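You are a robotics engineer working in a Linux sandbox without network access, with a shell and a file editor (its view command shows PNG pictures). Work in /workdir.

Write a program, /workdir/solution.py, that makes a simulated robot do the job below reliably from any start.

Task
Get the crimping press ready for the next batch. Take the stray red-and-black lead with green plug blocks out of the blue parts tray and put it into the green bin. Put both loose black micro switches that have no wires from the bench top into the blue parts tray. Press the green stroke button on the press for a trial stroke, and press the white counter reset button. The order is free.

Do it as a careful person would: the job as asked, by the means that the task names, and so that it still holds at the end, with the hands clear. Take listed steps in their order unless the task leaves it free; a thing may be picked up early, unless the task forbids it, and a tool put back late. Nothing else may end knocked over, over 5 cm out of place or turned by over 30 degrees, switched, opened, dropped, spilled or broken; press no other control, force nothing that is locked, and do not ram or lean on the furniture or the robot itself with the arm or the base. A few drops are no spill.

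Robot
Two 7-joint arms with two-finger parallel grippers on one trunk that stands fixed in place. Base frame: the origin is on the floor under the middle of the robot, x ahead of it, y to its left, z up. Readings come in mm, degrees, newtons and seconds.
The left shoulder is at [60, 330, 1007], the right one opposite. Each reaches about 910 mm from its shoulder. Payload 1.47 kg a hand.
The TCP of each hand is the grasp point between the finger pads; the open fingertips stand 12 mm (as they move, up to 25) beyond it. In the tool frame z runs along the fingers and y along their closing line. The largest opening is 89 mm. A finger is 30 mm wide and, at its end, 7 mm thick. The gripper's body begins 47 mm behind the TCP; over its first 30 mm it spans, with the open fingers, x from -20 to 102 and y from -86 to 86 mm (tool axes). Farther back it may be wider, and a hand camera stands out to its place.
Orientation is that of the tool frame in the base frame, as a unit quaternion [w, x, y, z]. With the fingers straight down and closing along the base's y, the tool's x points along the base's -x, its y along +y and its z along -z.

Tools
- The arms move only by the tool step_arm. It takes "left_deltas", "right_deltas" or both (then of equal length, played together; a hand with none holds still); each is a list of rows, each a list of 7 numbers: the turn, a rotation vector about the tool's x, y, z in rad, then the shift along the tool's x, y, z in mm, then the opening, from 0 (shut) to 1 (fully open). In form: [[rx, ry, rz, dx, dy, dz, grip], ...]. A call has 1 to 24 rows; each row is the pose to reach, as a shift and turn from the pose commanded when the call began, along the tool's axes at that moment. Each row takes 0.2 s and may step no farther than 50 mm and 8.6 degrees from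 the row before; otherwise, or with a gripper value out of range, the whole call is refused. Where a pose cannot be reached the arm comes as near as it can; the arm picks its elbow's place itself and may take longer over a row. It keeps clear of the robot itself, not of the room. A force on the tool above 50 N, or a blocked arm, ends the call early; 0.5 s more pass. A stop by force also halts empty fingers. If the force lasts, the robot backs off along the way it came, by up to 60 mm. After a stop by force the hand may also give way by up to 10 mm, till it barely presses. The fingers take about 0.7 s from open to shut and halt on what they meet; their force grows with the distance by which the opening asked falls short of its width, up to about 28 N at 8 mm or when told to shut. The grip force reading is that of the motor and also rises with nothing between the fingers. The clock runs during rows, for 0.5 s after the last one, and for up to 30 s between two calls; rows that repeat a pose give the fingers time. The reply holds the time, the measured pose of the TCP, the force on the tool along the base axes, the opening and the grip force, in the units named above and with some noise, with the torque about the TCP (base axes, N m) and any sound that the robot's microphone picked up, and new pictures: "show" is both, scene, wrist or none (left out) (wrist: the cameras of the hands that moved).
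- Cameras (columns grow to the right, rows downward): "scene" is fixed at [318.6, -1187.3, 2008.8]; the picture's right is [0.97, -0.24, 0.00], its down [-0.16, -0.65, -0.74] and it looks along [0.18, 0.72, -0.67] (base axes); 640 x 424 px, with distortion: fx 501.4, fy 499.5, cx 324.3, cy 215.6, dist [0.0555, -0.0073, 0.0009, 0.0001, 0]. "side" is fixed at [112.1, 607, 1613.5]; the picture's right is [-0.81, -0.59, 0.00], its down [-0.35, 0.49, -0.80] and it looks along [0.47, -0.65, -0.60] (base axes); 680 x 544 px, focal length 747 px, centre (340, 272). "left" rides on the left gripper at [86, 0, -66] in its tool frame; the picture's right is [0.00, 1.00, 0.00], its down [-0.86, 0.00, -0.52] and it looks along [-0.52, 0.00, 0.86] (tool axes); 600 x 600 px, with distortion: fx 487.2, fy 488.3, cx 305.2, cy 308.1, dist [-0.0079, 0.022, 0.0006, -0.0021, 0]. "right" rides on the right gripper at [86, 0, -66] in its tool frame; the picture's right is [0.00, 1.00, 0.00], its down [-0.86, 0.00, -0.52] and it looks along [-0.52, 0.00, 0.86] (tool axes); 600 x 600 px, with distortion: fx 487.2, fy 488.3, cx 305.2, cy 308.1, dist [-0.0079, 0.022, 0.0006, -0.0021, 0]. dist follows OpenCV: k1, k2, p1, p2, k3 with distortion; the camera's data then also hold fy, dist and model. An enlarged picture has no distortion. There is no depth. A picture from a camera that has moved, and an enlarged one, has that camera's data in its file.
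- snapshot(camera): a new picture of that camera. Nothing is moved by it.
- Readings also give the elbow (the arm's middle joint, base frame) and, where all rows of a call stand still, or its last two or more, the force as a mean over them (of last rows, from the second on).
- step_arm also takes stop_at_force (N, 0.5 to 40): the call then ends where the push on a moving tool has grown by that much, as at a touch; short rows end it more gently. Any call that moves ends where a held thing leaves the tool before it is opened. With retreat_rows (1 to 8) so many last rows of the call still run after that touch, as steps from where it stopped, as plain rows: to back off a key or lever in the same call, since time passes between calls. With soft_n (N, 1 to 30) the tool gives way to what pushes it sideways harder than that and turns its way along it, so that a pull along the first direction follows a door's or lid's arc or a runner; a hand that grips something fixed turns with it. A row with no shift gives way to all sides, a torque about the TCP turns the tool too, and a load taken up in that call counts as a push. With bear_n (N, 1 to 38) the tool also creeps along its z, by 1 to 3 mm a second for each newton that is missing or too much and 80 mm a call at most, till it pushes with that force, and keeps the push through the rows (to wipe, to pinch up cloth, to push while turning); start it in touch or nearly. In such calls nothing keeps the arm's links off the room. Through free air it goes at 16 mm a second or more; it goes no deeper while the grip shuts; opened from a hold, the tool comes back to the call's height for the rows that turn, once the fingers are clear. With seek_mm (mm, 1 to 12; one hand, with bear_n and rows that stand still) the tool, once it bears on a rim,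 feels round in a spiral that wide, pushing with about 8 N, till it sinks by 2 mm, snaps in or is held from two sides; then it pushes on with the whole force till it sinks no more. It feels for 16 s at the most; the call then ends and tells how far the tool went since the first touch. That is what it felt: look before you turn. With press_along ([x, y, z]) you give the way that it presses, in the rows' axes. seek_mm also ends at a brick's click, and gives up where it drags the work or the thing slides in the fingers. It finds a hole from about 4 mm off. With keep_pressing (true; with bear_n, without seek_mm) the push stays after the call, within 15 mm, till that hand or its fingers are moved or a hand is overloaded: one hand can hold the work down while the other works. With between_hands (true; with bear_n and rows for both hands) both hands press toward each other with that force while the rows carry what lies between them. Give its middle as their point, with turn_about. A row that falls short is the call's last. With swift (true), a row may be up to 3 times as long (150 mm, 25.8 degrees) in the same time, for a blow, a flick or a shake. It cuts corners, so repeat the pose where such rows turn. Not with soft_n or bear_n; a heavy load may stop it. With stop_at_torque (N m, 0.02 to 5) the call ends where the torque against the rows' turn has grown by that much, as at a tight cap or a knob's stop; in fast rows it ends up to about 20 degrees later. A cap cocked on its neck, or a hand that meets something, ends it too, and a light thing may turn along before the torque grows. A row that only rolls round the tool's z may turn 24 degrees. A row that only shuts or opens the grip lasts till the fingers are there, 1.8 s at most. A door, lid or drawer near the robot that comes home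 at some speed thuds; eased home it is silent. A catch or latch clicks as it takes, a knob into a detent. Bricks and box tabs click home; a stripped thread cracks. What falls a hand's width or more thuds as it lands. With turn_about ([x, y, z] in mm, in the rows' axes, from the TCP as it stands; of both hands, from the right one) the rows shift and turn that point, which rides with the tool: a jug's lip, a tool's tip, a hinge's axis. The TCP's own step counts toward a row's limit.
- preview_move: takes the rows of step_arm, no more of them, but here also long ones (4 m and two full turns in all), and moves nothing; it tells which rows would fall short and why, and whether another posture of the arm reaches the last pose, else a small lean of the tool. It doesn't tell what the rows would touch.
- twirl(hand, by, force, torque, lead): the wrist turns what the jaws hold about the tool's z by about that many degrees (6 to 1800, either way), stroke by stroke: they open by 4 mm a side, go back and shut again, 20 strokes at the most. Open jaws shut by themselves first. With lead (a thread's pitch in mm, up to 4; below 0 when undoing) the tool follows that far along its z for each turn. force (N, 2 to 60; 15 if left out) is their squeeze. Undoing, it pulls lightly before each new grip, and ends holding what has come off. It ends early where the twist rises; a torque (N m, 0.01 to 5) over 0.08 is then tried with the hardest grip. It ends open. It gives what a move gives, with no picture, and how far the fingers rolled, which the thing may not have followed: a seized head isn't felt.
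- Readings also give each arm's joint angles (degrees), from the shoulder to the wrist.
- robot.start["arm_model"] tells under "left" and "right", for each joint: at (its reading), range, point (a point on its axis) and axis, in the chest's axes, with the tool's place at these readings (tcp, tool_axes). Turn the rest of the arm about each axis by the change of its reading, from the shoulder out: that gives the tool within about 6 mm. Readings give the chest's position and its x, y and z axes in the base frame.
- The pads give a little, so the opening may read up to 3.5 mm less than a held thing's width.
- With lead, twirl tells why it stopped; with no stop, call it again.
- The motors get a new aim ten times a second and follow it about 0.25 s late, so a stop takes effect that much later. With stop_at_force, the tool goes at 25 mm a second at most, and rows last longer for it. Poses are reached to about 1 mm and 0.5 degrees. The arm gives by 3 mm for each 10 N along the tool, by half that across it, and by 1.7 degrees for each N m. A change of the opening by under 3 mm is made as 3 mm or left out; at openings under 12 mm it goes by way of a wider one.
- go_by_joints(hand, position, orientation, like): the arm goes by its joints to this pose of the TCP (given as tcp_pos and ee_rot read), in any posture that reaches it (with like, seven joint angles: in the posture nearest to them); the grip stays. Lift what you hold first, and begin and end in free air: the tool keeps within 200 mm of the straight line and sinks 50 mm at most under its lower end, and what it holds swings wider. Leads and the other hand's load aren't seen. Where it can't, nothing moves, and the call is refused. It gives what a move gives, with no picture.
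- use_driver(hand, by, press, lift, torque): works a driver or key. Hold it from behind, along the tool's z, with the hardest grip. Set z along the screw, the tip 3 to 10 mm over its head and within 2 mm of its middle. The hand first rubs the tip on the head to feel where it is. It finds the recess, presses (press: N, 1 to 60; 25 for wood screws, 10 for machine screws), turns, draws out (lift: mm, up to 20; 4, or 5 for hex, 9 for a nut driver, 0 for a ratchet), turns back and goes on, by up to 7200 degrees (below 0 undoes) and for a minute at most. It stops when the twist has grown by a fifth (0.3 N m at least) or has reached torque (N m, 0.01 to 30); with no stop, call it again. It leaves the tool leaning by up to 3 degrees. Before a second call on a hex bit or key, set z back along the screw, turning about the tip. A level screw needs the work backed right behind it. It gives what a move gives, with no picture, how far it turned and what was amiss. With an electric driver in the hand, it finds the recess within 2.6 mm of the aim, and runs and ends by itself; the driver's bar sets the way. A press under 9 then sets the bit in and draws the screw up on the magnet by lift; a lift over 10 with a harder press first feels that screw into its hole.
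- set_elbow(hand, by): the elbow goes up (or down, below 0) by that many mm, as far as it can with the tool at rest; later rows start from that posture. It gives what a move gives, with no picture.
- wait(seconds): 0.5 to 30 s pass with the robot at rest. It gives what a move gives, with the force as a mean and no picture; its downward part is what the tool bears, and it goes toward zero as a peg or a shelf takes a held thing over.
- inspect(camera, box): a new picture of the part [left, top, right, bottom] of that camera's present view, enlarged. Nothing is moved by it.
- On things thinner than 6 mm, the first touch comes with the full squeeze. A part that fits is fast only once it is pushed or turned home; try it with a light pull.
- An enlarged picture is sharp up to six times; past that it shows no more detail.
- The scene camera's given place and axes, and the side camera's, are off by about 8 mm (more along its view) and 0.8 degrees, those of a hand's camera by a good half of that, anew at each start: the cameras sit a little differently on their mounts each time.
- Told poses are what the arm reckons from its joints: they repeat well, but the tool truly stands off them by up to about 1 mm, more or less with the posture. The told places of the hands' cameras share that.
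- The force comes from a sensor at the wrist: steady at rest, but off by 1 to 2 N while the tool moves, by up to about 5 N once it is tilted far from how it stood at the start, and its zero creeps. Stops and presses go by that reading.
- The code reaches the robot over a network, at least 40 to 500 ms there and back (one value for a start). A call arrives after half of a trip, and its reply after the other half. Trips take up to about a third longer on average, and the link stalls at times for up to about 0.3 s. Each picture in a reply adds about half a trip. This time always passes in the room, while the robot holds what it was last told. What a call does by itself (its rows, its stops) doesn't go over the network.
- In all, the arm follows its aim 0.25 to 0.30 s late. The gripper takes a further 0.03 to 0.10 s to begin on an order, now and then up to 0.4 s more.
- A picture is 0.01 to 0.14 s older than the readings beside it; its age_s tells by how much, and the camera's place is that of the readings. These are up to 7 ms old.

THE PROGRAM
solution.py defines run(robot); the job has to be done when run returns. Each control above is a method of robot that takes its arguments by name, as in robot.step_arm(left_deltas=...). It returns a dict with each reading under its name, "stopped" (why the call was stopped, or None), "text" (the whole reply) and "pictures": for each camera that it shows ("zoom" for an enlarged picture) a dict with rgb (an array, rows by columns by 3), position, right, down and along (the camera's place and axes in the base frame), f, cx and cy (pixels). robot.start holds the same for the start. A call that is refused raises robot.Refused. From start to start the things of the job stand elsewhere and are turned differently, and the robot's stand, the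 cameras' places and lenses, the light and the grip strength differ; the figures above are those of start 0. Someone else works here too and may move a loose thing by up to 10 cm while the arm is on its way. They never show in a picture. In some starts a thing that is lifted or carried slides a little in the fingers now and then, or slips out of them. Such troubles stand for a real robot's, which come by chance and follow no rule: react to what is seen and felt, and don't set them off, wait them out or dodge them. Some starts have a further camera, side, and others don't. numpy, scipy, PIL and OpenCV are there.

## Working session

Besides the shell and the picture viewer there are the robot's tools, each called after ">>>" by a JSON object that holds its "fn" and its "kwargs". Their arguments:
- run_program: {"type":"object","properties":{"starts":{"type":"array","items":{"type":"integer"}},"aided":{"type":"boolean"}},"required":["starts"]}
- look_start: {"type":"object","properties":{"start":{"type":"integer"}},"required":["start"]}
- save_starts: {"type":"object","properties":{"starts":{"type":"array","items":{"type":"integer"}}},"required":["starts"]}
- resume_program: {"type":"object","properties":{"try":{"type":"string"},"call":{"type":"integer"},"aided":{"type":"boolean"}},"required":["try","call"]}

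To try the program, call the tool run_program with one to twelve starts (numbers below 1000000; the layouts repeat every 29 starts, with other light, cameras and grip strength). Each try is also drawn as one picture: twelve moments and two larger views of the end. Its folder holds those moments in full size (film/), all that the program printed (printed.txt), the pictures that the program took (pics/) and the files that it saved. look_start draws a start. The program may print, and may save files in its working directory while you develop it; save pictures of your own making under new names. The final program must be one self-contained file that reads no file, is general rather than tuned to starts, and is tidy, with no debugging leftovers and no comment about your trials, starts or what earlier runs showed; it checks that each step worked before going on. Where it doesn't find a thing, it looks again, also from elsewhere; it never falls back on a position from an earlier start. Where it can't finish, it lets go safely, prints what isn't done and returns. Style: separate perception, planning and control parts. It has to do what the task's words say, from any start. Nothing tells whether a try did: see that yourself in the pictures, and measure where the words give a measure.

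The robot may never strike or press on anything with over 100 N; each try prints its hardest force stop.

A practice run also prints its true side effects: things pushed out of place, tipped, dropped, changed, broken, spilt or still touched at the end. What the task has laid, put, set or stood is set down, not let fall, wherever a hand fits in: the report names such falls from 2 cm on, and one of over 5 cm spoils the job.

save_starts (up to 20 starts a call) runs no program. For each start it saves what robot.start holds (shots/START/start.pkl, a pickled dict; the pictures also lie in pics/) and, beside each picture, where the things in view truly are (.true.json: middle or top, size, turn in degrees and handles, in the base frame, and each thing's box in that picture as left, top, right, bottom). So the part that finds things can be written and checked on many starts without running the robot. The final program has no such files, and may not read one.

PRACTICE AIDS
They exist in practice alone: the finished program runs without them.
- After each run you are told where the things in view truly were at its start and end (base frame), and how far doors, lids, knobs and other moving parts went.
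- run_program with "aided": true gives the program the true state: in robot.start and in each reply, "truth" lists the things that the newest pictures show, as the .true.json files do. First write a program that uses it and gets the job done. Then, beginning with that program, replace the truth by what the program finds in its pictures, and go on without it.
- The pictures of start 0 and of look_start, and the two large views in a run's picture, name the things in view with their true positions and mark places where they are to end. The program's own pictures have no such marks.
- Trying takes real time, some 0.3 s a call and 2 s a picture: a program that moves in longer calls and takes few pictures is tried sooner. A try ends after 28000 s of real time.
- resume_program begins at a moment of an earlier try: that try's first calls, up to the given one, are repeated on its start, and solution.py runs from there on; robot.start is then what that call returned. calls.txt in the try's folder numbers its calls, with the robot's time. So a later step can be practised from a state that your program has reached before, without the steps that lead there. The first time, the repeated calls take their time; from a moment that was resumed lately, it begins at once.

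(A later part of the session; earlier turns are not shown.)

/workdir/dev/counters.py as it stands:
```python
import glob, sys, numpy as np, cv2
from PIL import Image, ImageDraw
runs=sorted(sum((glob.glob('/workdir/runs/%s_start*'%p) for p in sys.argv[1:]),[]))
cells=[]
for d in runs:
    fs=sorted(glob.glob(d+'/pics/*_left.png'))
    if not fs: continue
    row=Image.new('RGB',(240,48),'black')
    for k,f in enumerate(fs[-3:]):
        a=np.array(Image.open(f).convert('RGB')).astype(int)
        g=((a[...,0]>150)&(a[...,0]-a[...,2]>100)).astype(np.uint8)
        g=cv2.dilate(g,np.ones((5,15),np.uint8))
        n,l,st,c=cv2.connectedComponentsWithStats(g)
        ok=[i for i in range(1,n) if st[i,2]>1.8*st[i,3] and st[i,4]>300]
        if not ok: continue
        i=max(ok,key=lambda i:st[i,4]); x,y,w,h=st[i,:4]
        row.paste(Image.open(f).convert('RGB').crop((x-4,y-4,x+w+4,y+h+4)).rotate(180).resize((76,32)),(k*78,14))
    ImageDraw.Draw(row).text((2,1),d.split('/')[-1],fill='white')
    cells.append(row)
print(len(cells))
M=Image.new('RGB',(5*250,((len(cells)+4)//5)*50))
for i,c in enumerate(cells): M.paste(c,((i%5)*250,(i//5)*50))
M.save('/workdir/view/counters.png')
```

>>> {"fn": "run_program", "kwargs": {"starts": [349,353,355,356,358,362,364,369,370,373,374,375]}}

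```text
start 349: the program ran to its end; ended at 344 s after 167 calls; force stops 0; side effects: none; picture: runs/036_start349/film.png
truly, at the start (base frame, mm): ferrite of the front lead middle [724.0, -19.0, 822.0], turned -73.0 degrees; parts bin middle [528.0, -431.0, 812.0], turned -10.0 degrees; spare micro switch middle [528.0, -50.0, 753.0], turned 50.0 degrees; parts tray middle [754.0, 11.0, 790.0], turned -79.0 degrees; spare micro switch middle [529.0, -223.0, 753.0], turned -105.0 degrees; stroke button middle [610.0, 248.0, 1128.0], slid to -0.0 (shut 0.0, open 4.0); counter reset button middle [610.0, 298.0, 1128.0], slid to -0.0 (shut 0.0, open 4.0); terminal reel middle [569.0, 350.0, 1500.0], turned to 0.0 degrees (shut -190.0, open 360.0); press power switch middle [606.0, 349.0, 1128.0], turned to 90.0 degrees (shut 0.0, open 90.0)
truly, at the end (base frame, mm): ferrite of the front lead middle [532.0, -429.0, 761.0], turned -112.0 degrees; parts bin middle [528.0, -431.0, 812.0], turned -10.0 degrees; spare micro switch middle [727.0, -28.0, 818.0], turned 50.0 degrees; parts tray middle [754.0, 11.0, 790.0], turned -79.0 degrees; spare micro switch middle [713.0, -82.0, 818.0], turned -105.0 degrees; stroke button middle [610.0, 248.0, 1128.0], slid to -0.0 (shut 0.0, open 4.0); counter reset button middle [610.0, 298.0, 1128.0], slid to -0.0 (shut 0.0, open 4.0); press power switch middle [606.0, 349.0, 1128.0], turned to 90.0 degrees (shut 0.0, open 90.0); terminal reel middle [569.0, 350.0, 1500.0], turned to 0.0 degrees (shut -190.0, open 360.0); press ram middle [619.0, 287.0, 944.0], slid to 0.0 (shut 0.0, open 30.0)
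truly, parts that move: stroke button slides from 0 (shut) to 4 (open) mm: -0 at the start, -0 to 4 on the way, -0 at the end; counter reset button slides from 0 (shut) to 4 (open) mm: -0 at the start, -0 to 4 on the way, -0 at the end; terminal reel turns from -190 (shut) to 360 (open) degrees: 0 at the start, 0 to 0 on the way, 0 at the end; press power switch turns from 0 (shut) to 90 (open) degrees: 90 at the start, 90 to 90 on the way, 90 at the end; press ram slides from 0 (shut) to 30 (open) mm: 0 at the start, 0 to 0 on the way, 0 at the end; sixteenth switch lever turns from 0 (shut) to 16 (open) degrees: -0 at the start, -0 to -0 on the way, -0 at the end; spent carrier strip turns from -25 (shut) to 40 (open) degrees: -23.7 at the start, -23.7 to -23.7 on the way, -23.7 at the end; ninth switch lever turns from 0 (shut) to 16 (open) degrees: -0 at the start, -0 to -0 on the way, -0 at the end
The press is ready.

start 353: the program ran to its end; ended at 471 s after 208 calls; force stops 0; side effects: none; picture: runs/036_start353/film.png
truly, at the start (base frame, mm): ferrite of the front lead middle [729.0, 134.0, 822.0], turned -74.0 degrees; parts bin middle [536.0, -391.0, 812.0], turned -29.0 degrees; spare micro switch middle [450.0, 175.0, 753.0], turned 90.0 degrees; parts tray middle [755.0, 161.0, 790.0], turned -78.0 degrees; spare micro switch middle [537.0, -194.0, 753.0], turned 135.0 degrees; stroke button middle [610.0, 398.0, 1128.0], slid to -0.0 (shut 0.0, open 4.0); counter reset button middle [610.0, 448.0, 1128.0], slid to -0.0 (shut 0.0, open 4.0)
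truly, at the end (base frame, mm): ferrite of the front lead middle [542.0, -388.0, 761.0], turned -131.0 degrees; parts bin middle [536.0, -391.0, 812.0], turned -29.0 degrees; spare micro switch middle [730.0, 127.0, 818.0], turned 90.0 degrees; parts tray middle [755.0, 161.0, 790.0], turned -78.0 degrees; spare micro switch middle [711.0, 66.0, 818.0], turned 138.0 degrees; stroke button middle [610.0, 398.0, 1128.0], slid to -0.0 (shut 0.0, open 4.0); counter reset button middle [610.0, 448.0, 1128.0], slid to -0.0 (shut 0.0, open 4.0); press power switch middle [606.0, 499.0, 1128.0], turned to 90.0 degrees (shut 0.0, open 90.0); terminal reel middle [569.0, 500.0, 1500.0], turned to 0.0 degrees (shut -190.0, open 360.0); press ram middle [619.0, 437.0, 944.0], slid to 0.0 (shut 0.0, open 30.0); black wire middle [536.0, -438.0, 758.0]
truly, parts that move: stroke button slides from 0 (shut) to 4 (open) mm: -0 at the start, -0 to 4 on the way, -0 at the end; counter reset button slides from 0 (shut) to 4 (open) mm: -0 at the start, -0 to 4 on the way, -0 at the end; press power switch turns from 0 (shut) to 90 (open) degrees: 90 at the start, 90 to 90 on the way, 90 at the end; press ram slides from 0 (shut) to 30 (open) mm: 0 at the start, 0 to 0 on the way, 0 at the end; sixteenth switch lever turns from 0 (shut) to 16 (open) degrees: -0 at the start, -0 to -0 on the way, -0 at the end; ninth switch lever turns from 0 (shut) to 16 (open) degrees: -0 at the start, -0 to -0 on the way, -0 at the end; terminal reel turns from -190 (shut) to 360 (open) degrees: 0 at the start, 0 to 0 on the way, 0 at the end; spent carrier strip turns from -25 (shut) to 40 (open) degrees: -23.7 at the start, -23.7 to -23.7 on the way, -23.7 at the end
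The press is ready.

start 355: the program ran to its end; ended at 376 s after 171 calls; force stops 0; side effects: none; picture: runs/036_start355/film.png
truly, at the start (base frame, mm): ferrite of the front lead middle [721.0, -121.0, 822.0], turned -70.0 degrees; parts bin middle [515.0, -506.0, 812.0], turned 78.0 degrees; spare micro switch middle [501.0, -146.0, 755.0], turned -154.0 degrees; parts tray middle [755.0, -90.0, 790.0], turned -78.0 degrees; spare micro switch middle [430.0, -361.0, 753.0], turned -45.0 degrees; stroke button middle [610.0, 148.0, 1128.0], slid to -0.0 (shut 0.0, open 4.0); counter reset button middle [610.0, 198.0, 1128.0], slid to -0.0 (shut 0.0, open 4.0); terminal reel middle [569.0, 250.0, 1500.0], turned to 0.0 degrees (shut -190.0, open 360.0); press power switch middle [606.0, 249.0, 1128.0], turned to 90.0 degrees (shut 0.0, open 90.0)
truly, at the end (base frame, mm): ferrite of the front lead middle [503.0, -505.0, 761.0], turned -24.0 degrees; parts bin middle [515.0, -506.0, 812.0], turned 78.0 degrees; spare micro switch middle [734.0, -123.0, 818.0], turned -156.0 degrees; parts tray middle [755.0, -90.0, 790.0], turned -78.0 degrees; spare micro switch middle [737.0, -173.0, 818.0], turned -46.0 degrees; stroke button middle [610.0, 148.0, 1128.0], slid to -0.0 (shut 0.0, open 4.0); counter reset button middle [610.0, 198.0, 1128.0], slid to -0.0 (shut 0.0, open 4.0); press power switch middle [606.0, 249.0, 1128.0], turned to 90.0 degrees (shut 0.0, open 90.0); black wire end of the front lead middle [450.0, -452.0, 755.0], turned 134.0 degrees; red wire end of the front lead middle [433.0, -467.0, 755.0], turned 165.0 degrees; tenth switch lever middle [450.0, -181.0, 753.0], turned to -0.0 degrees (shut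 0.0, open 16.0); black wire middle [472.0, -480.0, 759.0]; red wire middle [467.0, -483.0, 758.0]; micro switch middle [452.0, -168.0, 755.0], turned -100.0 degrees; terminal reel middle [569.0, 250.0, 1500.0], turned to 0.0 degrees (shut -190.0, open 360.0)
truly, parts that move: stroke button slides from 0 (shut) to 4 (open) mm: -0 at the start, -0 to 4 on the way, -0 at the end; counter reset button slides from 0 (shut) to 4 (open) mm: -0 at the start, -0 to 4 on the way, -0 at the end; terminal reel turns from -190 (shut) to 360 (open) degrees: 0 at the start, 0 to 0 on the way, 0 at the end; press power switch turns from 0 (shut) to 90 (open) degrees: 90 at the start, 90 to 90 on the way, 90 at the end; press ram slides from 0 (shut) to 30 (open) mm: 0 at the start, 0 to 0 on the way, 0 at the end; sixteenth switch lever turns from 0 (shut) to 16 (open) degrees: -0 at the start, -0 to -0 on the way, -0 at the end; spent carrier strip turns from -25 (shut) to 40 (open) degrees: -23.7 at the start, -23.7 to -23.7 on the way, -23.7 at the end; ninth switch lever turns from 0 (shut) to 16 (open) degrees: -0 at the start, -0 to -0 on the way, -0 at the end
The press is ready.

start 356: the program ran to its end; ended at 545 s after 207 calls; force stops 0; side effects: none; picture: runs/036_start356/film.png
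truly, at the start (base frame, mm): ferrite of the front lead middle [680.0, -18.0, 822.0], turned -76.0 degrees; parts bin middle [452.0, -551.0, 812.0], turned -59.0 degrees; spare micro switch middle [425.0, -103.0, 753.0], turned -26.0 degrees; parts tray middle [705.0, 11.0, 790.0], turned -78.0 degrees; spare micro switch middle [430.0, 5.0, 760.0], turned -95.0 degrees; stroke button middle [560.0, 248.0, 1128.0], slid to -0.0 (shut 0.0, open 4.0); counter reset button middle [560.0, 298.0, 1128.0], slid to -0.0 (shut 0.0, open 4.0); press power switch middle [556.0, 349.0, 1128.0], turned to 90.0 degrees (shut 0.0, open 90.0); terminal reel middle [519.0, 350.0, 1500.0], turned to 0.0 degrees (shut -190.0, open 360.0); press ram middle [569.0, 287.0, 944.0], slid to 0.0 (shut 0.0, open 30.0)
truly, at the end (base frame, mm): ferrite of the front lead middle [459.0, -553.0, 761.0], turned -161.0 degrees; parts bin middle [452.0, -551.0, 812.0], turned -59.0 degrees; spare micro switch middle [688.0, -52.0, 818.0], turned -26.0 degrees; parts tray middle [705.0, 11.0, 790.0], turned -78.0 degrees; spare micro switch middle [678.0, 5.0, 825.0], turned -94.0 degrees; stroke button middle [560.0, 248.0, 1128.0], slid to -0.0 (shut 0.0, open 4.0); counter reset button middle [560.0, 298.0, 1128.0], slid to -0.0 (shut 0.0, open 4.0); press power switch middle [556.0, 349.0, 1128.0], turned to 90.0 degrees (shut 0.0, open 90.0); terminal reel middle [519.0, 350.0, 1500.0], turned to 0.0 degrees (shut -190.0, open 360.0); press ram middle [569.0, 287.0, 944.0], slid to 0.0 (shut 0.0, open 30.0); check sheet middle [646.0, 465.0, 951.0], turned -92.0 degrees
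truly, parts that move: stroke button slides from 0 (shut) to 4 (open) mm: -0 at the start, -0 to 4 on the way, -0 at the end; counter reset button slides from 0 (shut) to 4 (open) mm: -0 at the start, -0 to 4 on the way, -0 at the end; press power switch turns from 0 (shut) to 90 (open) degrees: 90 at the start, 90 to 90 on the way, 90 at the end; terminal reel turns from -190 (shut) to 360 (open) degrees: 0 at the start, 0 to 0 on the way, 0 at the end; press ram slides from 0 (shut) to 30 (open) mm: 0 at the start, 0 to 0 on the way, 0 at the end; spent carrier strip turns from -25 (shut) to 40 (open) degrees: -23.7 at the start, -23.7 to -23.7 on the way, -23.7 at the end; ninth switch lever turns from 0 (shut) to 16 (open) degrees: -0 at the start, -0 to -0 on the way, -0 at the end; fourteenth switch lever turns from 0 (shut) to 16 (open) degrees: -0 at the start, -0 to -0 on the way, -0 at the end
The press is ready.

start 358: the program ran to its end; ended at 346 s after 166 calls; force stops 0; side effects: none; picture: runs/036_start358/film.png
truly, at the start (base frame, mm): ferrite of the front lead middle [737.0, -68.0, 822.0], turned -70.0 degrees; parts bin middle [509.0, -517.0, 812.0], turned 64.0 degrees; spare micro switch middle [596.0, -310.0, 753.0], turned 24.0 degrees; parts tray middle [755.0, -39.0, 790.0], turned -78.0 degrees; spare micro switch middle [446.0, -205.0, 753.0], turned 134.0 degrees; stroke button middle [610.0, 198.0, 1128.0], slid to -0.0 (shut 0.0, open 4.0); counter reset button middle [610.0, 248.0, 1128.0], slid to -0.0 (shut 0.0, open 4.0); terminal reel middle [569.0, 300.0, 1500.0], turned to 0.0 degrees (shut -190.0, open 360.0); press power switch middle [606.0, 299.0, 1128.0], turned to 90.0 degrees (shut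 0.0, open 90.0)
truly, at the end (base frame, mm): ferrite of the front lead middle [512.0, -518.0, 761.0], turned 148.0 degrees; parts bin middle [509.0, -517.0, 812.0], turned 64.0 degrees; spare micro switch middle [732.0, -73.0, 818.0], turned 24.0 degrees; parts tray middle [755.0, -39.0, 790.0], turned -78.0 degrees; spare micro switch middle [715.0, -132.0, 818.0], turned 134.0 degrees; stroke button middle [610.0, 198.0, 1128.0], slid to -0.0 (shut 0.0, open 4.0); counter reset button middle [610.0, 248.0, 1128.0], slid to -0.0 (shut 0.0, open 4.0); press power switch middle [606.0, 299.0, 1128.0], turned to 90.0 degrees (shut 0.0, open 90.0); terminal reel middle [569.0, 300.0, 1500.0], turned to 0.0 degrees (shut -190.0, open 360.0); plug block middle [428.0, -519.0, 758.0], turned -164.0 degrees; plug block middle [409.0, -527.0, 761.0], turned 170.0 degrees
truly, parts that move: stroke button slides from 0 (shut) to 4 (open) mm: -0 at the start, -0 to 4 on the way, -0 at the end; counter reset button slides from 0 (shut) to 4 (open) mm: -0 at the start, -0 to 4 on the way, -0 at the end; terminal reel turns from -190 (shut) to 360 (open) degrees: 0 at the start, 0 to 0 on the way, 0 at the end; press power switch turns from 0 (shut) to 90 (open) degrees: 90 at the start, 90 to 90 on the way, 90 at the end; press ram slides from 0 (shut) to 30 (open) mm: 0 at the start, 0 to 0 on the way, 0 at the end; sixteenth switch lever turns from 0 (shut) to 16 (open) degrees: -0 at the start, -0 to -0 on the way, -0 at the end; spent carrier strip turns from -25 (shut) to 40 (open) degrees: -23.7 at the start, -23.7 to -23.7 on the way, -23.7 at the end; ninth switch lever turns from 0 (shut) to 16 (open) degrees: -0 at the start, -0 to -0 on the way, -0 at the end
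The press is ready.

start 362: the program ran to its end; ended at 347 s after 175 calls; force stops 0; side effects: none; picture: runs/036_start362/film.png
truly, at the start (base frame, mm): ferrite of the front lead middle [718.0, -70.0, 822.0], turned -66.0 degrees; parts bin middle [527.0, -433.0, 812.0], turned -31.0 degrees; spare micro switch middle [545.0, -259.0, 753.0], turned 16.0 degrees; parts tray middle [754.0, -39.0, 790.0], turned -78.0 degrees; spare micro switch middle [424.0, -93.0, 753.0], turned 26.0 degrees; stroke button middle [610.0, 198.0, 1128.0], slid to -0.0 (shut 0.0, open 4.0); counter reset button middle [610.0, 248.0, 1128.0], slid to -0.0 (shut 0.0, open 4.0); press power switch middle [606.0, 299.0, 1128.0], turned to 90.0 degrees (shut 0.0, open 90.0); terminal reel middle [569.0, 300.0, 1500.0], turned to 0.0 degrees (shut -190.0, open 360.0); press ram middle [619.0, 237.0, 944.0], slid to 0.0 (shut 0.0, open 30.0)
truly, at the end (base frame, mm): ferrite of the front lead middle [522.0, -443.0, 761.0], turned 46.0 degrees; parts bin middle [527.0, -433.0, 813.0], turned -31.0 degrees; spare micro switch middle [709.0, -129.0, 818.0], turned 17.0 degrees; parts tray middle [754.0, -39.0, 790.0], turned -78.0 degrees; spare micro switch middle [696.0, -52.0, 818.0], turned 26.0 degrees; stroke button middle [610.0, 198.0, 1128.0], slid to -0.0 (shut 0.0, open 4.0); counter reset button middle [610.0, 248.0, 1128.0], slid to -0.0 (shut 0.0, open 4.0); press power switch middle [606.0, 299.0, 1128.0], turned to 90.0 degrees (shut 0.0, open 90.0); terminal reel middle [569.0, 300.0, 1500.0], turned to 0.0 degrees (shut -190.0, open 360.0); plug block middle [534.0, -341.0, 761.0], turned 68.0 degrees; black wire end of the front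 lead middle [454.0, -475.0, 755.0], turned -156.0 degrees; black wire middle [530.0, -393.0, 758.0]; plug block middle [537.0, -362.0, 758.0], turned 94.0 degrees; black wire middle [488.0, -464.0, 759.0]; red wire middle [489.0, -470.0, 758.0]; red wire middle [539.0, -403.0, 758.0]
truly, parts that move: stroke button slides from 0 (shut) to 4 (open) mm: -0 at the start, -0 to 4 on the way, -0 at the end; counter reset button slides from 0 (shut) to 4 (open) mm: -0 at the start, -0 to 4 on the way, -0 at the end; press power switch turns from 0 (shut) to 90 (open) degrees: 90 at the start, 90 to 90 on the way, 90 at the end; terminal reel turns from -190 (shut) to 360 (open) degrees: 0 at the start, 0 to 0 on the way, 0 at the end; press ram slides from 0 (shut) to 30 (open) mm: 0 at the start, 0 to 0 on the way, 0 at the end; sixteenth switch lever turns from 0 (shut) to 16 (open) degrees: -0 at the start, -0 to -0 on the way, -0 at the end; spent carrier strip turns from -25 (shut) to 40 (open) degrees: -23.7 at the start, -23.7 to -23.7 on the way, -23.7 at the end; ninth switch lever turns from 0 (shut) to 16 (open) degrees: -0 at the start, -0 to -0 on the way, -0 at the end
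The press is ready.

start 364: the program ran to its end; ended at 439 s after 203 calls; force stops 0; side effects: none; picture: runs/036_start364/film.png
truly, at the start (base frame, mm): ferrite of the front lead middle [726.0, 132.0, 822.0], turned -73.0 degrees; parts bin middle [525.0, -363.0, 812.0], turned -172.0 degrees; spare micro switch middle [484.0, -204.0, 753.0], turned 65.0 degrees; parts tray middle [755.0, 161.0, 790.0], turned -78.0 degrees; spare micro switch middle [429.0, -31.0, 753.0], turned -97.0 degrees; stroke button middle [610.0, 398.0, 1128.0], slid to -0.0 (shut 0.0, open 4.0); counter reset button middle [610.0, 448.0, 1128.0], slid to -0.0 (shut 0.0, open 4.0); press power switch middle [606.0, 499.0, 1128.0], turned to 90.0 degrees (shut 0.0, open 90.0)
truly, at the end (base frame, mm): ferrite of the front lead middle [525.0, -365.0, 761.0], turned 93.0 degrees; parts bin middle [525.0, -363.0, 812.0], turned -172.0 degrees; spare micro switch middle [737.0, 136.0, 818.0], turned 65.0 degrees; parts tray middle [755.0, 161.0, 790.0], turned -78.0 degrees; spare micro switch middle [713.0, 67.0, 818.0], turned -97.0 degrees; stroke button middle [610.0, 398.0, 1128.0], slid to -0.0 (shut 0.0, open 4.0); counter reset button middle [610.0, 448.0, 1128.0], slid to -0.0 (shut 0.0, open 4.0); press power switch middle [606.0, 499.0, 1128.0], turned to 90.0 degrees (shut 0.0, open 90.0); terminal reel middle [569.0, 500.0, 1500.0], turned to 0.0 degrees (shut -190.0, open 360.0); plug block middle [459.0, -286.0, 761.0], turned 114.0 degrees; plug block middle [477.0, -297.0, 758.0], turned 140.0 degrees; black wire middle [495.0, -324.0, 758.0]; press ram middle [619.0, 437.0, 944.0], slid to 0.0 (shut 0.0, open 30.0); red wire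 middle [508.0, -325.0, 758.0]; black wire middle [516.0, -404.0, 759.0]; red wire middle [522.0, -408.0, 758.0]
truly, parts that move: stroke button slides from 0 (shut) to 4 (open) mm: -0 at the start, -0 to 4 on the way, -0 at the end; counter reset button slides from 0 (shut) to 4 (open) mm: -0 at the start, -0 to 4 on the way, -0 at the end; press power switch turns from 0 (shut) to 90 (open) degrees: 90 at the start, 90 to 90 on the way, 90 at the end; press ram slides from 0 (shut) to 30 (open) mm: 0 at the start, 0 to 0 on the way, 0 at the end; sixteenth switch lever turns from 0 (shut) to 16 (open) degrees: -0 at the start, -0 to -0 on the way, -0 at the end; ninth switch lever turns from 0 (shut) to 16 (open) degrees: -0 at the start, -0 to -0 on the way, -0 at the end; terminal reel turns from -190 (shut) to 360 (open) degrees: 0 at the start, 0 to 0 on the way, 0 at the end; spent carrier strip turns from -25 (shut) to 40 (open) degrees: -23.7 at the start, -23.7 to -23.7 on the way, -23.7 at the end
The press is ready.

start 369: the program ran to its end; ended at 350 s after 174 calls; force stops 0; side effects: none; picture: runs/036_start369/film.png
truly, at the start (base frame, mm): ferrite of the front lead middle [724.0, -17.0, 822.0], turned -73.0 degrees; parts bin middle [536.0, -588.0, 812.0], turned -126.0 degrees; spare micro switch middle [675.0, -261.0, 753.0], turned 100.0 degrees; parts tray middle [755.0, 11.0, 790.0], turned -78.0 degrees; spare micro switch middle [425.0, -76.0, 753.0], turned -15.0 degrees; stroke button middle [610.0, 248.0, 1128.0], slid to -0.0 (shut 0.0, open 4.0); counter reset button middle [610.0, 298.0, 1128.0], slid to -0.0 (shut 0.0, open 4.0); press power switch middle [606.0, 349.0, 1128.0], turned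 to 90.0 degrees (shut 0.0, open 90.0); terminal reel middle [569.0, 350.0, 1500.0], turned to 0.0 degrees (shut -190.0, open 360.0)
truly, at the end (base frame, mm): ferrite of the front lead middle [527.0, -581.0, 761.0], turned 139.0 degrees; parts bin middle [536.0, -588.0, 812.0], turned -126.0 degrees; spare micro switch middle [743.0, -79.0, 818.0], turned 100.0 degrees; parts tray middle [755.0, 11.0, 790.0], turned -78.0 degrees; spare micro switch middle [741.0, -26.0, 818.0], turned -13.0 degrees; stroke button middle [610.0, 248.0, 1128.0], slid to -0.0 (shut 0.0, open 4.0); counter reset button middle [610.0, 298.0, 1128.0], slid to -0.0 (shut 0.0, open 4.0); press power switch middle [606.0, 349.0, 1128.0], turned to 90.0 degrees (shut 0.0, open 90.0); terminal reel middle [569.0, 350.0, 1500.0], turned to 0.0 degrees (shut -190.0, open 360.0); press ram middle [619.0, 287.0, 944.0], slid to 0.0 (shut 0.0, open 30.0)
truly, parts that move: stroke button slides from 0 (shut) to 4 (open) mm: -0 at the start, -0 to 4 on the way, -0 at the end; counter reset button slides from 0 (shut) to 4 (open) mm: -0 at the start, -0 to 4 on the way, -0 at the end; press power switch turns from 0 (shut) to 90 (open) degrees: 90 at the start, 90 to 90 on the way, 90 at the end; terminal reel turns from -190 (shut) to 360 (open) degrees: 0 at the start, 0 to 0 on the way, 0 at the end; press ram slides from 0 (shut) to 30 (open) mm: 0 at the start, 0 to 0 on the way, 0 at the end; sixteenth switch lever turns from 0 (shut) to 16 (open) degrees: -0 at the start, -0 to -0 on the way, -0 at the end; spent carrier strip turns from -25 (shut) to 40 (open) degrees: -23.7 at the start, -23.7 to -23.7 on the way, -23.7 at the end; ninth switch lever turns from 0 (shut) to 16 (open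) degrees: -0 at the start, -0 to -0 on the way, -0 at the end
The press is ready.

start 370: the program ran to its end; ended at 319 s after 158 calls; force stops 0; side effects: none; picture: runs/036_start370/film.png
truly, at the start (base frame, mm): ferrite of the front lead middle [726.0, -14.0, 822.0], turned -75.0 degrees; parts bin middle [545.0, -435.0, 812.0], turned -112.0 degrees; spare micro switch middle [492.0, -52.0, 753.0], turned -26.0 degrees; parts tray middle [755.0, 11.0, 790.0], turned -78.0 degrees; spare micro switch middle [428.0, -205.0, 753.0], turned 66.0 degrees; stroke button middle [610.0, 248.0, 1128.0], slid to -0.0 (shut 0.0, open 4.0); counter reset button middle [610.0, 298.0, 1128.0], slid to -0.0 (shut 0.0, open 4.0); terminal reel middle [569.0, 350.0, 1500.0], turned to 0.0 degrees (shut -190.0, open 360.0); press power switch middle [606.0, 349.0, 1128.0], turned to 90.0 degrees (shut 0.0, open 90.0)
truly, at the end (base frame, mm): ferrite of the front lead middle [553.0, -440.0, 761.0], turned 146.0 degrees; parts bin middle [545.0, -435.0, 812.0], turned -112.0 degrees; spare micro switch middle [731.0, -21.0, 818.0], turned -27.0 degrees; parts tray middle [755.0, 11.0, 790.0], turned -78.0 degrees; spare micro switch middle [713.0, -84.0, 818.0], turned 66.0 degrees; stroke button middle [610.0, 248.0, 1128.0], slid to -0.0 (shut 0.0, open 4.0); counter reset button middle [610.0, 298.0, 1128.0], slid to -0.0 (shut 0.0, open 4.0); press power switch middle [606.0, 349.0, 1128.0], turned to 90.0 degrees (shut 0.0, open 90.0); terminal reel middle [569.0, 350.0, 1500.0], turned to 0.0 degrees (shut -190.0, open 360.0); plug block middle [450.0, -446.0, 761.0], turned 168.0 degrees; plug block middle [469.0, -439.0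, 758.0], turned -166.0 degrees; black wire middle [502.0, -440.0, 758.0]; press ram middle [619.0, 287.0, 944.0], slid to 0.0 (shut 0.0, open 30.0)
truly, parts that move: stroke button slides from 0 (shut) to 4 (open) mm: -0 at the start, -0 to 4 on the way, -0 at the end; counter reset button slides from 0 (shut) to 4 (open) mm: -0 at the start, -0 to 4 on the way, -0 at the end; terminal reel turns from -190 (shut) to 360 (open) degrees: 0 at the start, 0 to 0 on the way, 0 at the end; press power switch turns from 0 (shut) to 90 (open) degrees: 90 at the start, 90 to 90 on the way, 90 at the end; press ram slides from 0 (shut) to 30 (open) mm: 0 at the start, 0 to 0 on the way, 0 at the end; sixteenth switch lever turns from 0 (shut) to 16 (open) degrees: -0 at the start, -0 to -0 on the way, -0 at the end; spent carrier strip turns from -25 (shut) to 40 (open) degrees: -23.7 at the start, -23.7 to -23.7 on the way, -23.7 at the end; ninth switch lever turns from 0 (shut) to 16 (open) degrees: -0 at the start, -0 to -0 on the way, -0 at the end
The press is ready.

start 373: the program ran to its end; ended at 348 s after 169 calls; force stops 0; side effects: none; picture: runs/036_start373/film.png
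truly, at the start (base frame, mm): ferrite of the front lead middle [720.0, -67.0, 822.0], turned -73.0 degrees; parts bin middle [541.0, -556.0, 812.0], turned 78.0 degrees; spare micro switch middle [459.0, -165.0, 753.0], turned -141.0 degrees; parts tray middle [754.0, -39.0, 790.0], turned -79.0 degrees; spare micro switch middle [656.0, -307.0, 753.0], turned -65.0 degrees; stroke button middle [610.0, 198.0, 1128.0], slid to -0.0 (shut 0.0, open 4.0); counter reset button middle [610.0, 248.0, 1128.0], slid to -0.0 (shut 0.0, open 4.0); press power switch middle [606.0, 299.0, 1128.0], turned to 90.0 degrees (shut 0.0, open 90.0); terminal reel middle [569.0, 300.0, 1500.0], turned to 0.0 degrees (shut -190.0, open 360.0)
truly, at the end (base frame, mm): ferrite of the front lead middle [543.0, -560.0, 761.0], turned 157.0 degrees; parts bin middle [541.0, -556.0, 812.0], turned 78.0 degrees; spare micro switch middle [708.0, -104.0, 818.0], turned -140.0 degrees; parts tray middle [754.0, -39.0, 790.0], turned -79.0 degrees; spare micro switch middle [768.0, -121.0, 818.0], turned -66.0 degrees; stroke button middle [610.0, 198.0, 1128.0], slid to -0.0 (shut 0.0, open 4.0); counter reset button middle [610.0, 248.0, 1128.0], slid to -0.0 (shut 0.0, open 4.0); press power switch middle [606.0, 299.0, 1128.0], turned to 90.0 degrees (shut 0.0, open 90.0); terminal reel middle [569.0, 300.0, 1500.0], turned to 0.0 degrees (shut -190.0, open 360.0)
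truly, parts that move: stroke button slides from 0 (shut) to 4 (open) mm: -0 at the start, -0 to 4 on the way, -0 at the end; counter reset button slides from 0 (shut) to 4 (open) mm: -0 at the start, -0 to 4 on the way, -0 at the end; press power switch turns from 0 (shut) to 90 (open) degrees: 90 at the start, 90 to 90 on the way, 90 at the end; terminal reel turns from -190 (shut) to 360 (open) degrees: 0 at the start, 0 to 0 on the way, 0 at the end; press ram slides from 0 (shut) to 30 (open) mm: 0 at the start, 0 to 0.1 on the way, 0 at the end; sixteenth switch lever turns from 0 (shut) to 16 (open) degrees: -0 at the start, -0 to -0 on the way, -0 at the end; spent carrier strip turns from -25 (shut) to 40 (open) degrees: -23.7 at the start, -23.7 to -23.7 on the way, -23.7 at the end; ninth switch lever turns from 0 (shut) to 16 (open) degrees: -0 at the start, -0 to -0 on the way, -0 at the end
The press is ready.

start 374: the program ran to its end; ended at 381 s after 179 calls; force stops 0; side effects: none; picture: runs/036_start374/film.png
truly, at the start (base frame, mm): ferrite of the front lead middle [779.0, -118.0, 822.0], turned -68.0 degrees; parts bin middle [534.0, -540.0, 812.0], turned -178.0 degrees; spare micro switch middle [511.0, -357.0, 753.0], turned 71.0 degrees; parts tray middle [804.0, -89.0, 790.0], turned -79.0 degrees; spare micro switch middle [485.0, -254.0, 753.0], turned -148.0 degrees; stroke button middle [660.0, 148.0, 1128.0], slid to -0.0 (shut 0.0, open 4.0); press power switch middle [656.0, 249.0, 1128.0], turned to 90.0 degrees (shut 0.0, open 90.0); terminal reel middle [619.0, 250.0, 1500.0], turned to 0.0 degrees (shut -190.0, open 360.0)
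truly, at the end (base frame, mm): ferrite of the front lead middle [534.0, -527.0, 761.0], turned -100.0 degrees; parts bin middle [534.0, -540.0, 812.0], turned -178.0 degrees; spare micro switch middle [750.0, -134.0, 818.0], turned 71.0 degrees; parts tray middle [804.0, -89.0, 790.0], turned -79.0 degrees; spare micro switch middle [761.0, -181.0, 818.0], turned -147.0 degrees; stroke button middle [660.0, 148.0, 1128.0], slid to -0.0 (shut 0.0, open 4.0); counter reset button middle [660.0, 198.0, 1128.0], slid to -0.0 (shut 0.0, open 4.0); press power switch middle [656.0, 249.0, 1128.0], turned to 90.0 degrees (shut 0.0, open 90.0)
truly, parts that move: stroke button slides from 0 (shut) to 4 (open) mm: -0 at the start, -0 to 4 on the way, -0 at the end; press power switch turns from 0 (shut) to 90 (open) degrees: 90 at the start, 90 to 90 on the way, 90 at the end; terminal reel turns from -190 (shut) to 360 (open) degrees: 0 at the start, 0 to 0 on the way, 0 at the end; press ram slides from 0 (shut) to 30 (open) mm: 0 at the start, 0 to 0 on the way, 0 at the end; counter reset button slides from 0 (shut) to 4 (open) mm: -0 at the start, -0 to 4 on the way, -0 at the end; spent carrier strip turns from -25 (shut) to 40 (open) degrees: -23.7 at the start, -23.7 to -23.7 on the way, -23.7 at the end; ninth switch lever turns from 0 (shut) to 16 (open) degrees: -0 at the start, -0 to -0 on the way, -0 at the end; seventh switch lever turns from 0 (shut) to 16 (open) degrees: -0 at the start, -0 to -0 on the way, -0 at the end
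The press is ready.

start 375: the program ran to its end; ended at 359 s after 171 calls; force stops 0; side effects: none; picture: runs/036_start375/film.png
truly, at the start (base frame, mm): ferrite of the front lead middle [725.0, -66.0, 822.0], turned -72.0 degrees; parts bin middle [539.0, -555.0, 812.0], turned 179.0 degrees; spare micro switch middle [426.0, -71.0, 753.0], turned 49.0 degrees; parts tray middle [755.0, -39.0, 790.0], turned -78.0 degrees; spare micro switch middle [452.0, -331.0, 753.0], turned -83.0 degrees; stroke button middle [610.0, 198.0, 1128.0], slid to -0.0 (shut 0.0, open 4.0); counter reset button middle [610.0, 248.0, 1128.0], slid to -0.0 (shut 0.0, open 4.0); terminal reel middle [569.0, 300.0, 1500.0], turned to 0.0 degrees (shut -190.0, open 360.0); press power switch middle [606.0, 299.0, 1128.0], turned to 90.0 degrees (shut 0.0, open 90.0)
truly, at the end (base frame, mm): ferrite of the front lead middle [536.0, -558.0, 761.0], turned 77.0 degrees; parts bin middle [539.0, -555.0, 812.0], turned 179.0 degrees; spare micro switch middle [691.0, -24.0, 818.0], turned 48.0 degrees; parts tray middle [755.0, -39.0, 790.0], turned -78.0 degrees; spare micro switch middle [712.0, -130.0, 818.0], turned -83.0 degrees; stroke button middle [610.0, 198.0, 1128.0], slid to -0.0 (shut 0.0, open 4.0); counter reset button middle [610.0, 248.0, 1128.0], slid to -0.0 (shut 0.0, open 4.0); press power switch middle [606.0, 299.0, 1128.0], turned to 90.0 degrees (shut 0.0, open 90.0); terminal reel middle [569.0, 300.0, 1500.0], turned to 0.0 degrees (shut -190.0, open 360.0); plug block middle [495.0, -464.0, 761.0], turned 98.0 degrees
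truly, parts that move: stroke button slides from 0 (shut) to 4 (open) mm: -0 at the start, -0 to 4 on the way, -0 at the end; counter reset button slides from 0 (shut) to 4 (open) mm: -0 at the start, -0 to 4 on the way, -0 at the end; terminal reel turns from -190 (shut) to 360 (open) degrees: 0 at the start, 0 to 0 on the way, 0 at the end; press power switch turns from 0 (shut) to 90 (open) degrees: 90 at the start, 90 to 90 on the way, 90 at the end; press ram slides from 0 (shut) to 30 (open) mm: 0 at the start, 0 to 0 on the way, 0 at the end; sixteenth switch lever turns from 0 (shut) to 16 (open) degrees: -0 at the start, -0 to -0 on the way, -0 at the end; spent carrier strip turns from -25 (shut) to 40 (open) degrees: -23.7 at the start, -23.7 to -23.7 on the way, -23.7 at the end; ninth switch lever turns from 0 (shut) to 16 (open) degrees: -0 at the start, -0 to -0 on the way, -0 at the end
The press is ready.
```

```bash
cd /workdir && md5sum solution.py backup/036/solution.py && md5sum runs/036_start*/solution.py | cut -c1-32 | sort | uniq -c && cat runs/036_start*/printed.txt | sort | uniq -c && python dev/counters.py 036
```

```text
f4e616c98582cdfbf1d9fecbf03d0e1e  solution.py
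f4e616c98582cdfbf1d9fecbf03d0e1e  backup/036/solution.py
     12 f4e616c98582cdfbf1d9fecbf03d0e1e
     12 The press is ready.
12
```

View /workdir/view/counters.png

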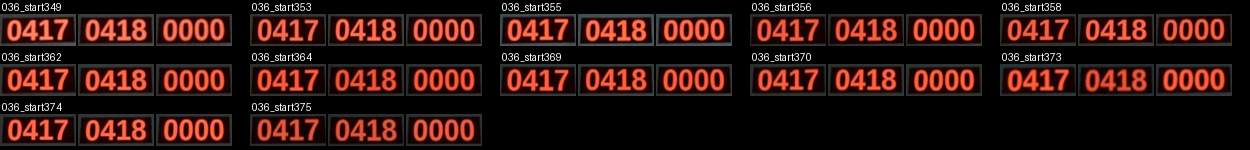

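View /workdir/runs/036_start375/film.png

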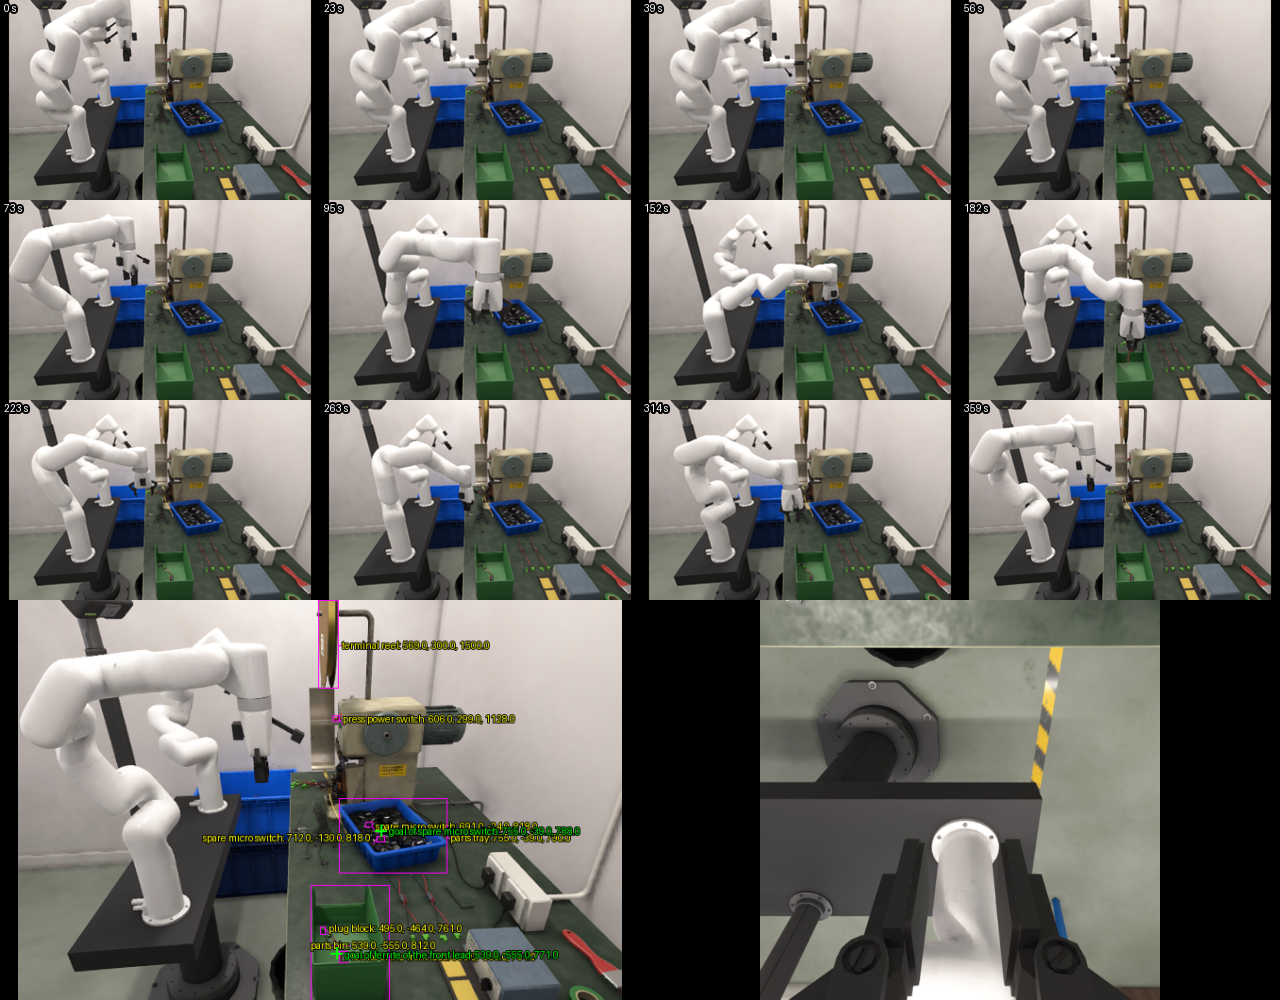

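```bash
cd /workdir && md5sum solution.py && ls backup | tail -5 && md5sum backup/036* 2>/dev/null; python3 -m py_compile solution.py && echo compiles; wc -l solution.py; grep -nE "open\(|truth|imwrite|\.save\(|pickle|json" solution.py; ls -dt */ | head
```

```text
f4e616c98582cdfbf1d9fecbf03d0e1e  solution.py
021
028
030
032
036
compiles
1949 solution.py
__pycache__/
runs/
backup/
dev/
view/
src/
shots/
pics/
start0/
```

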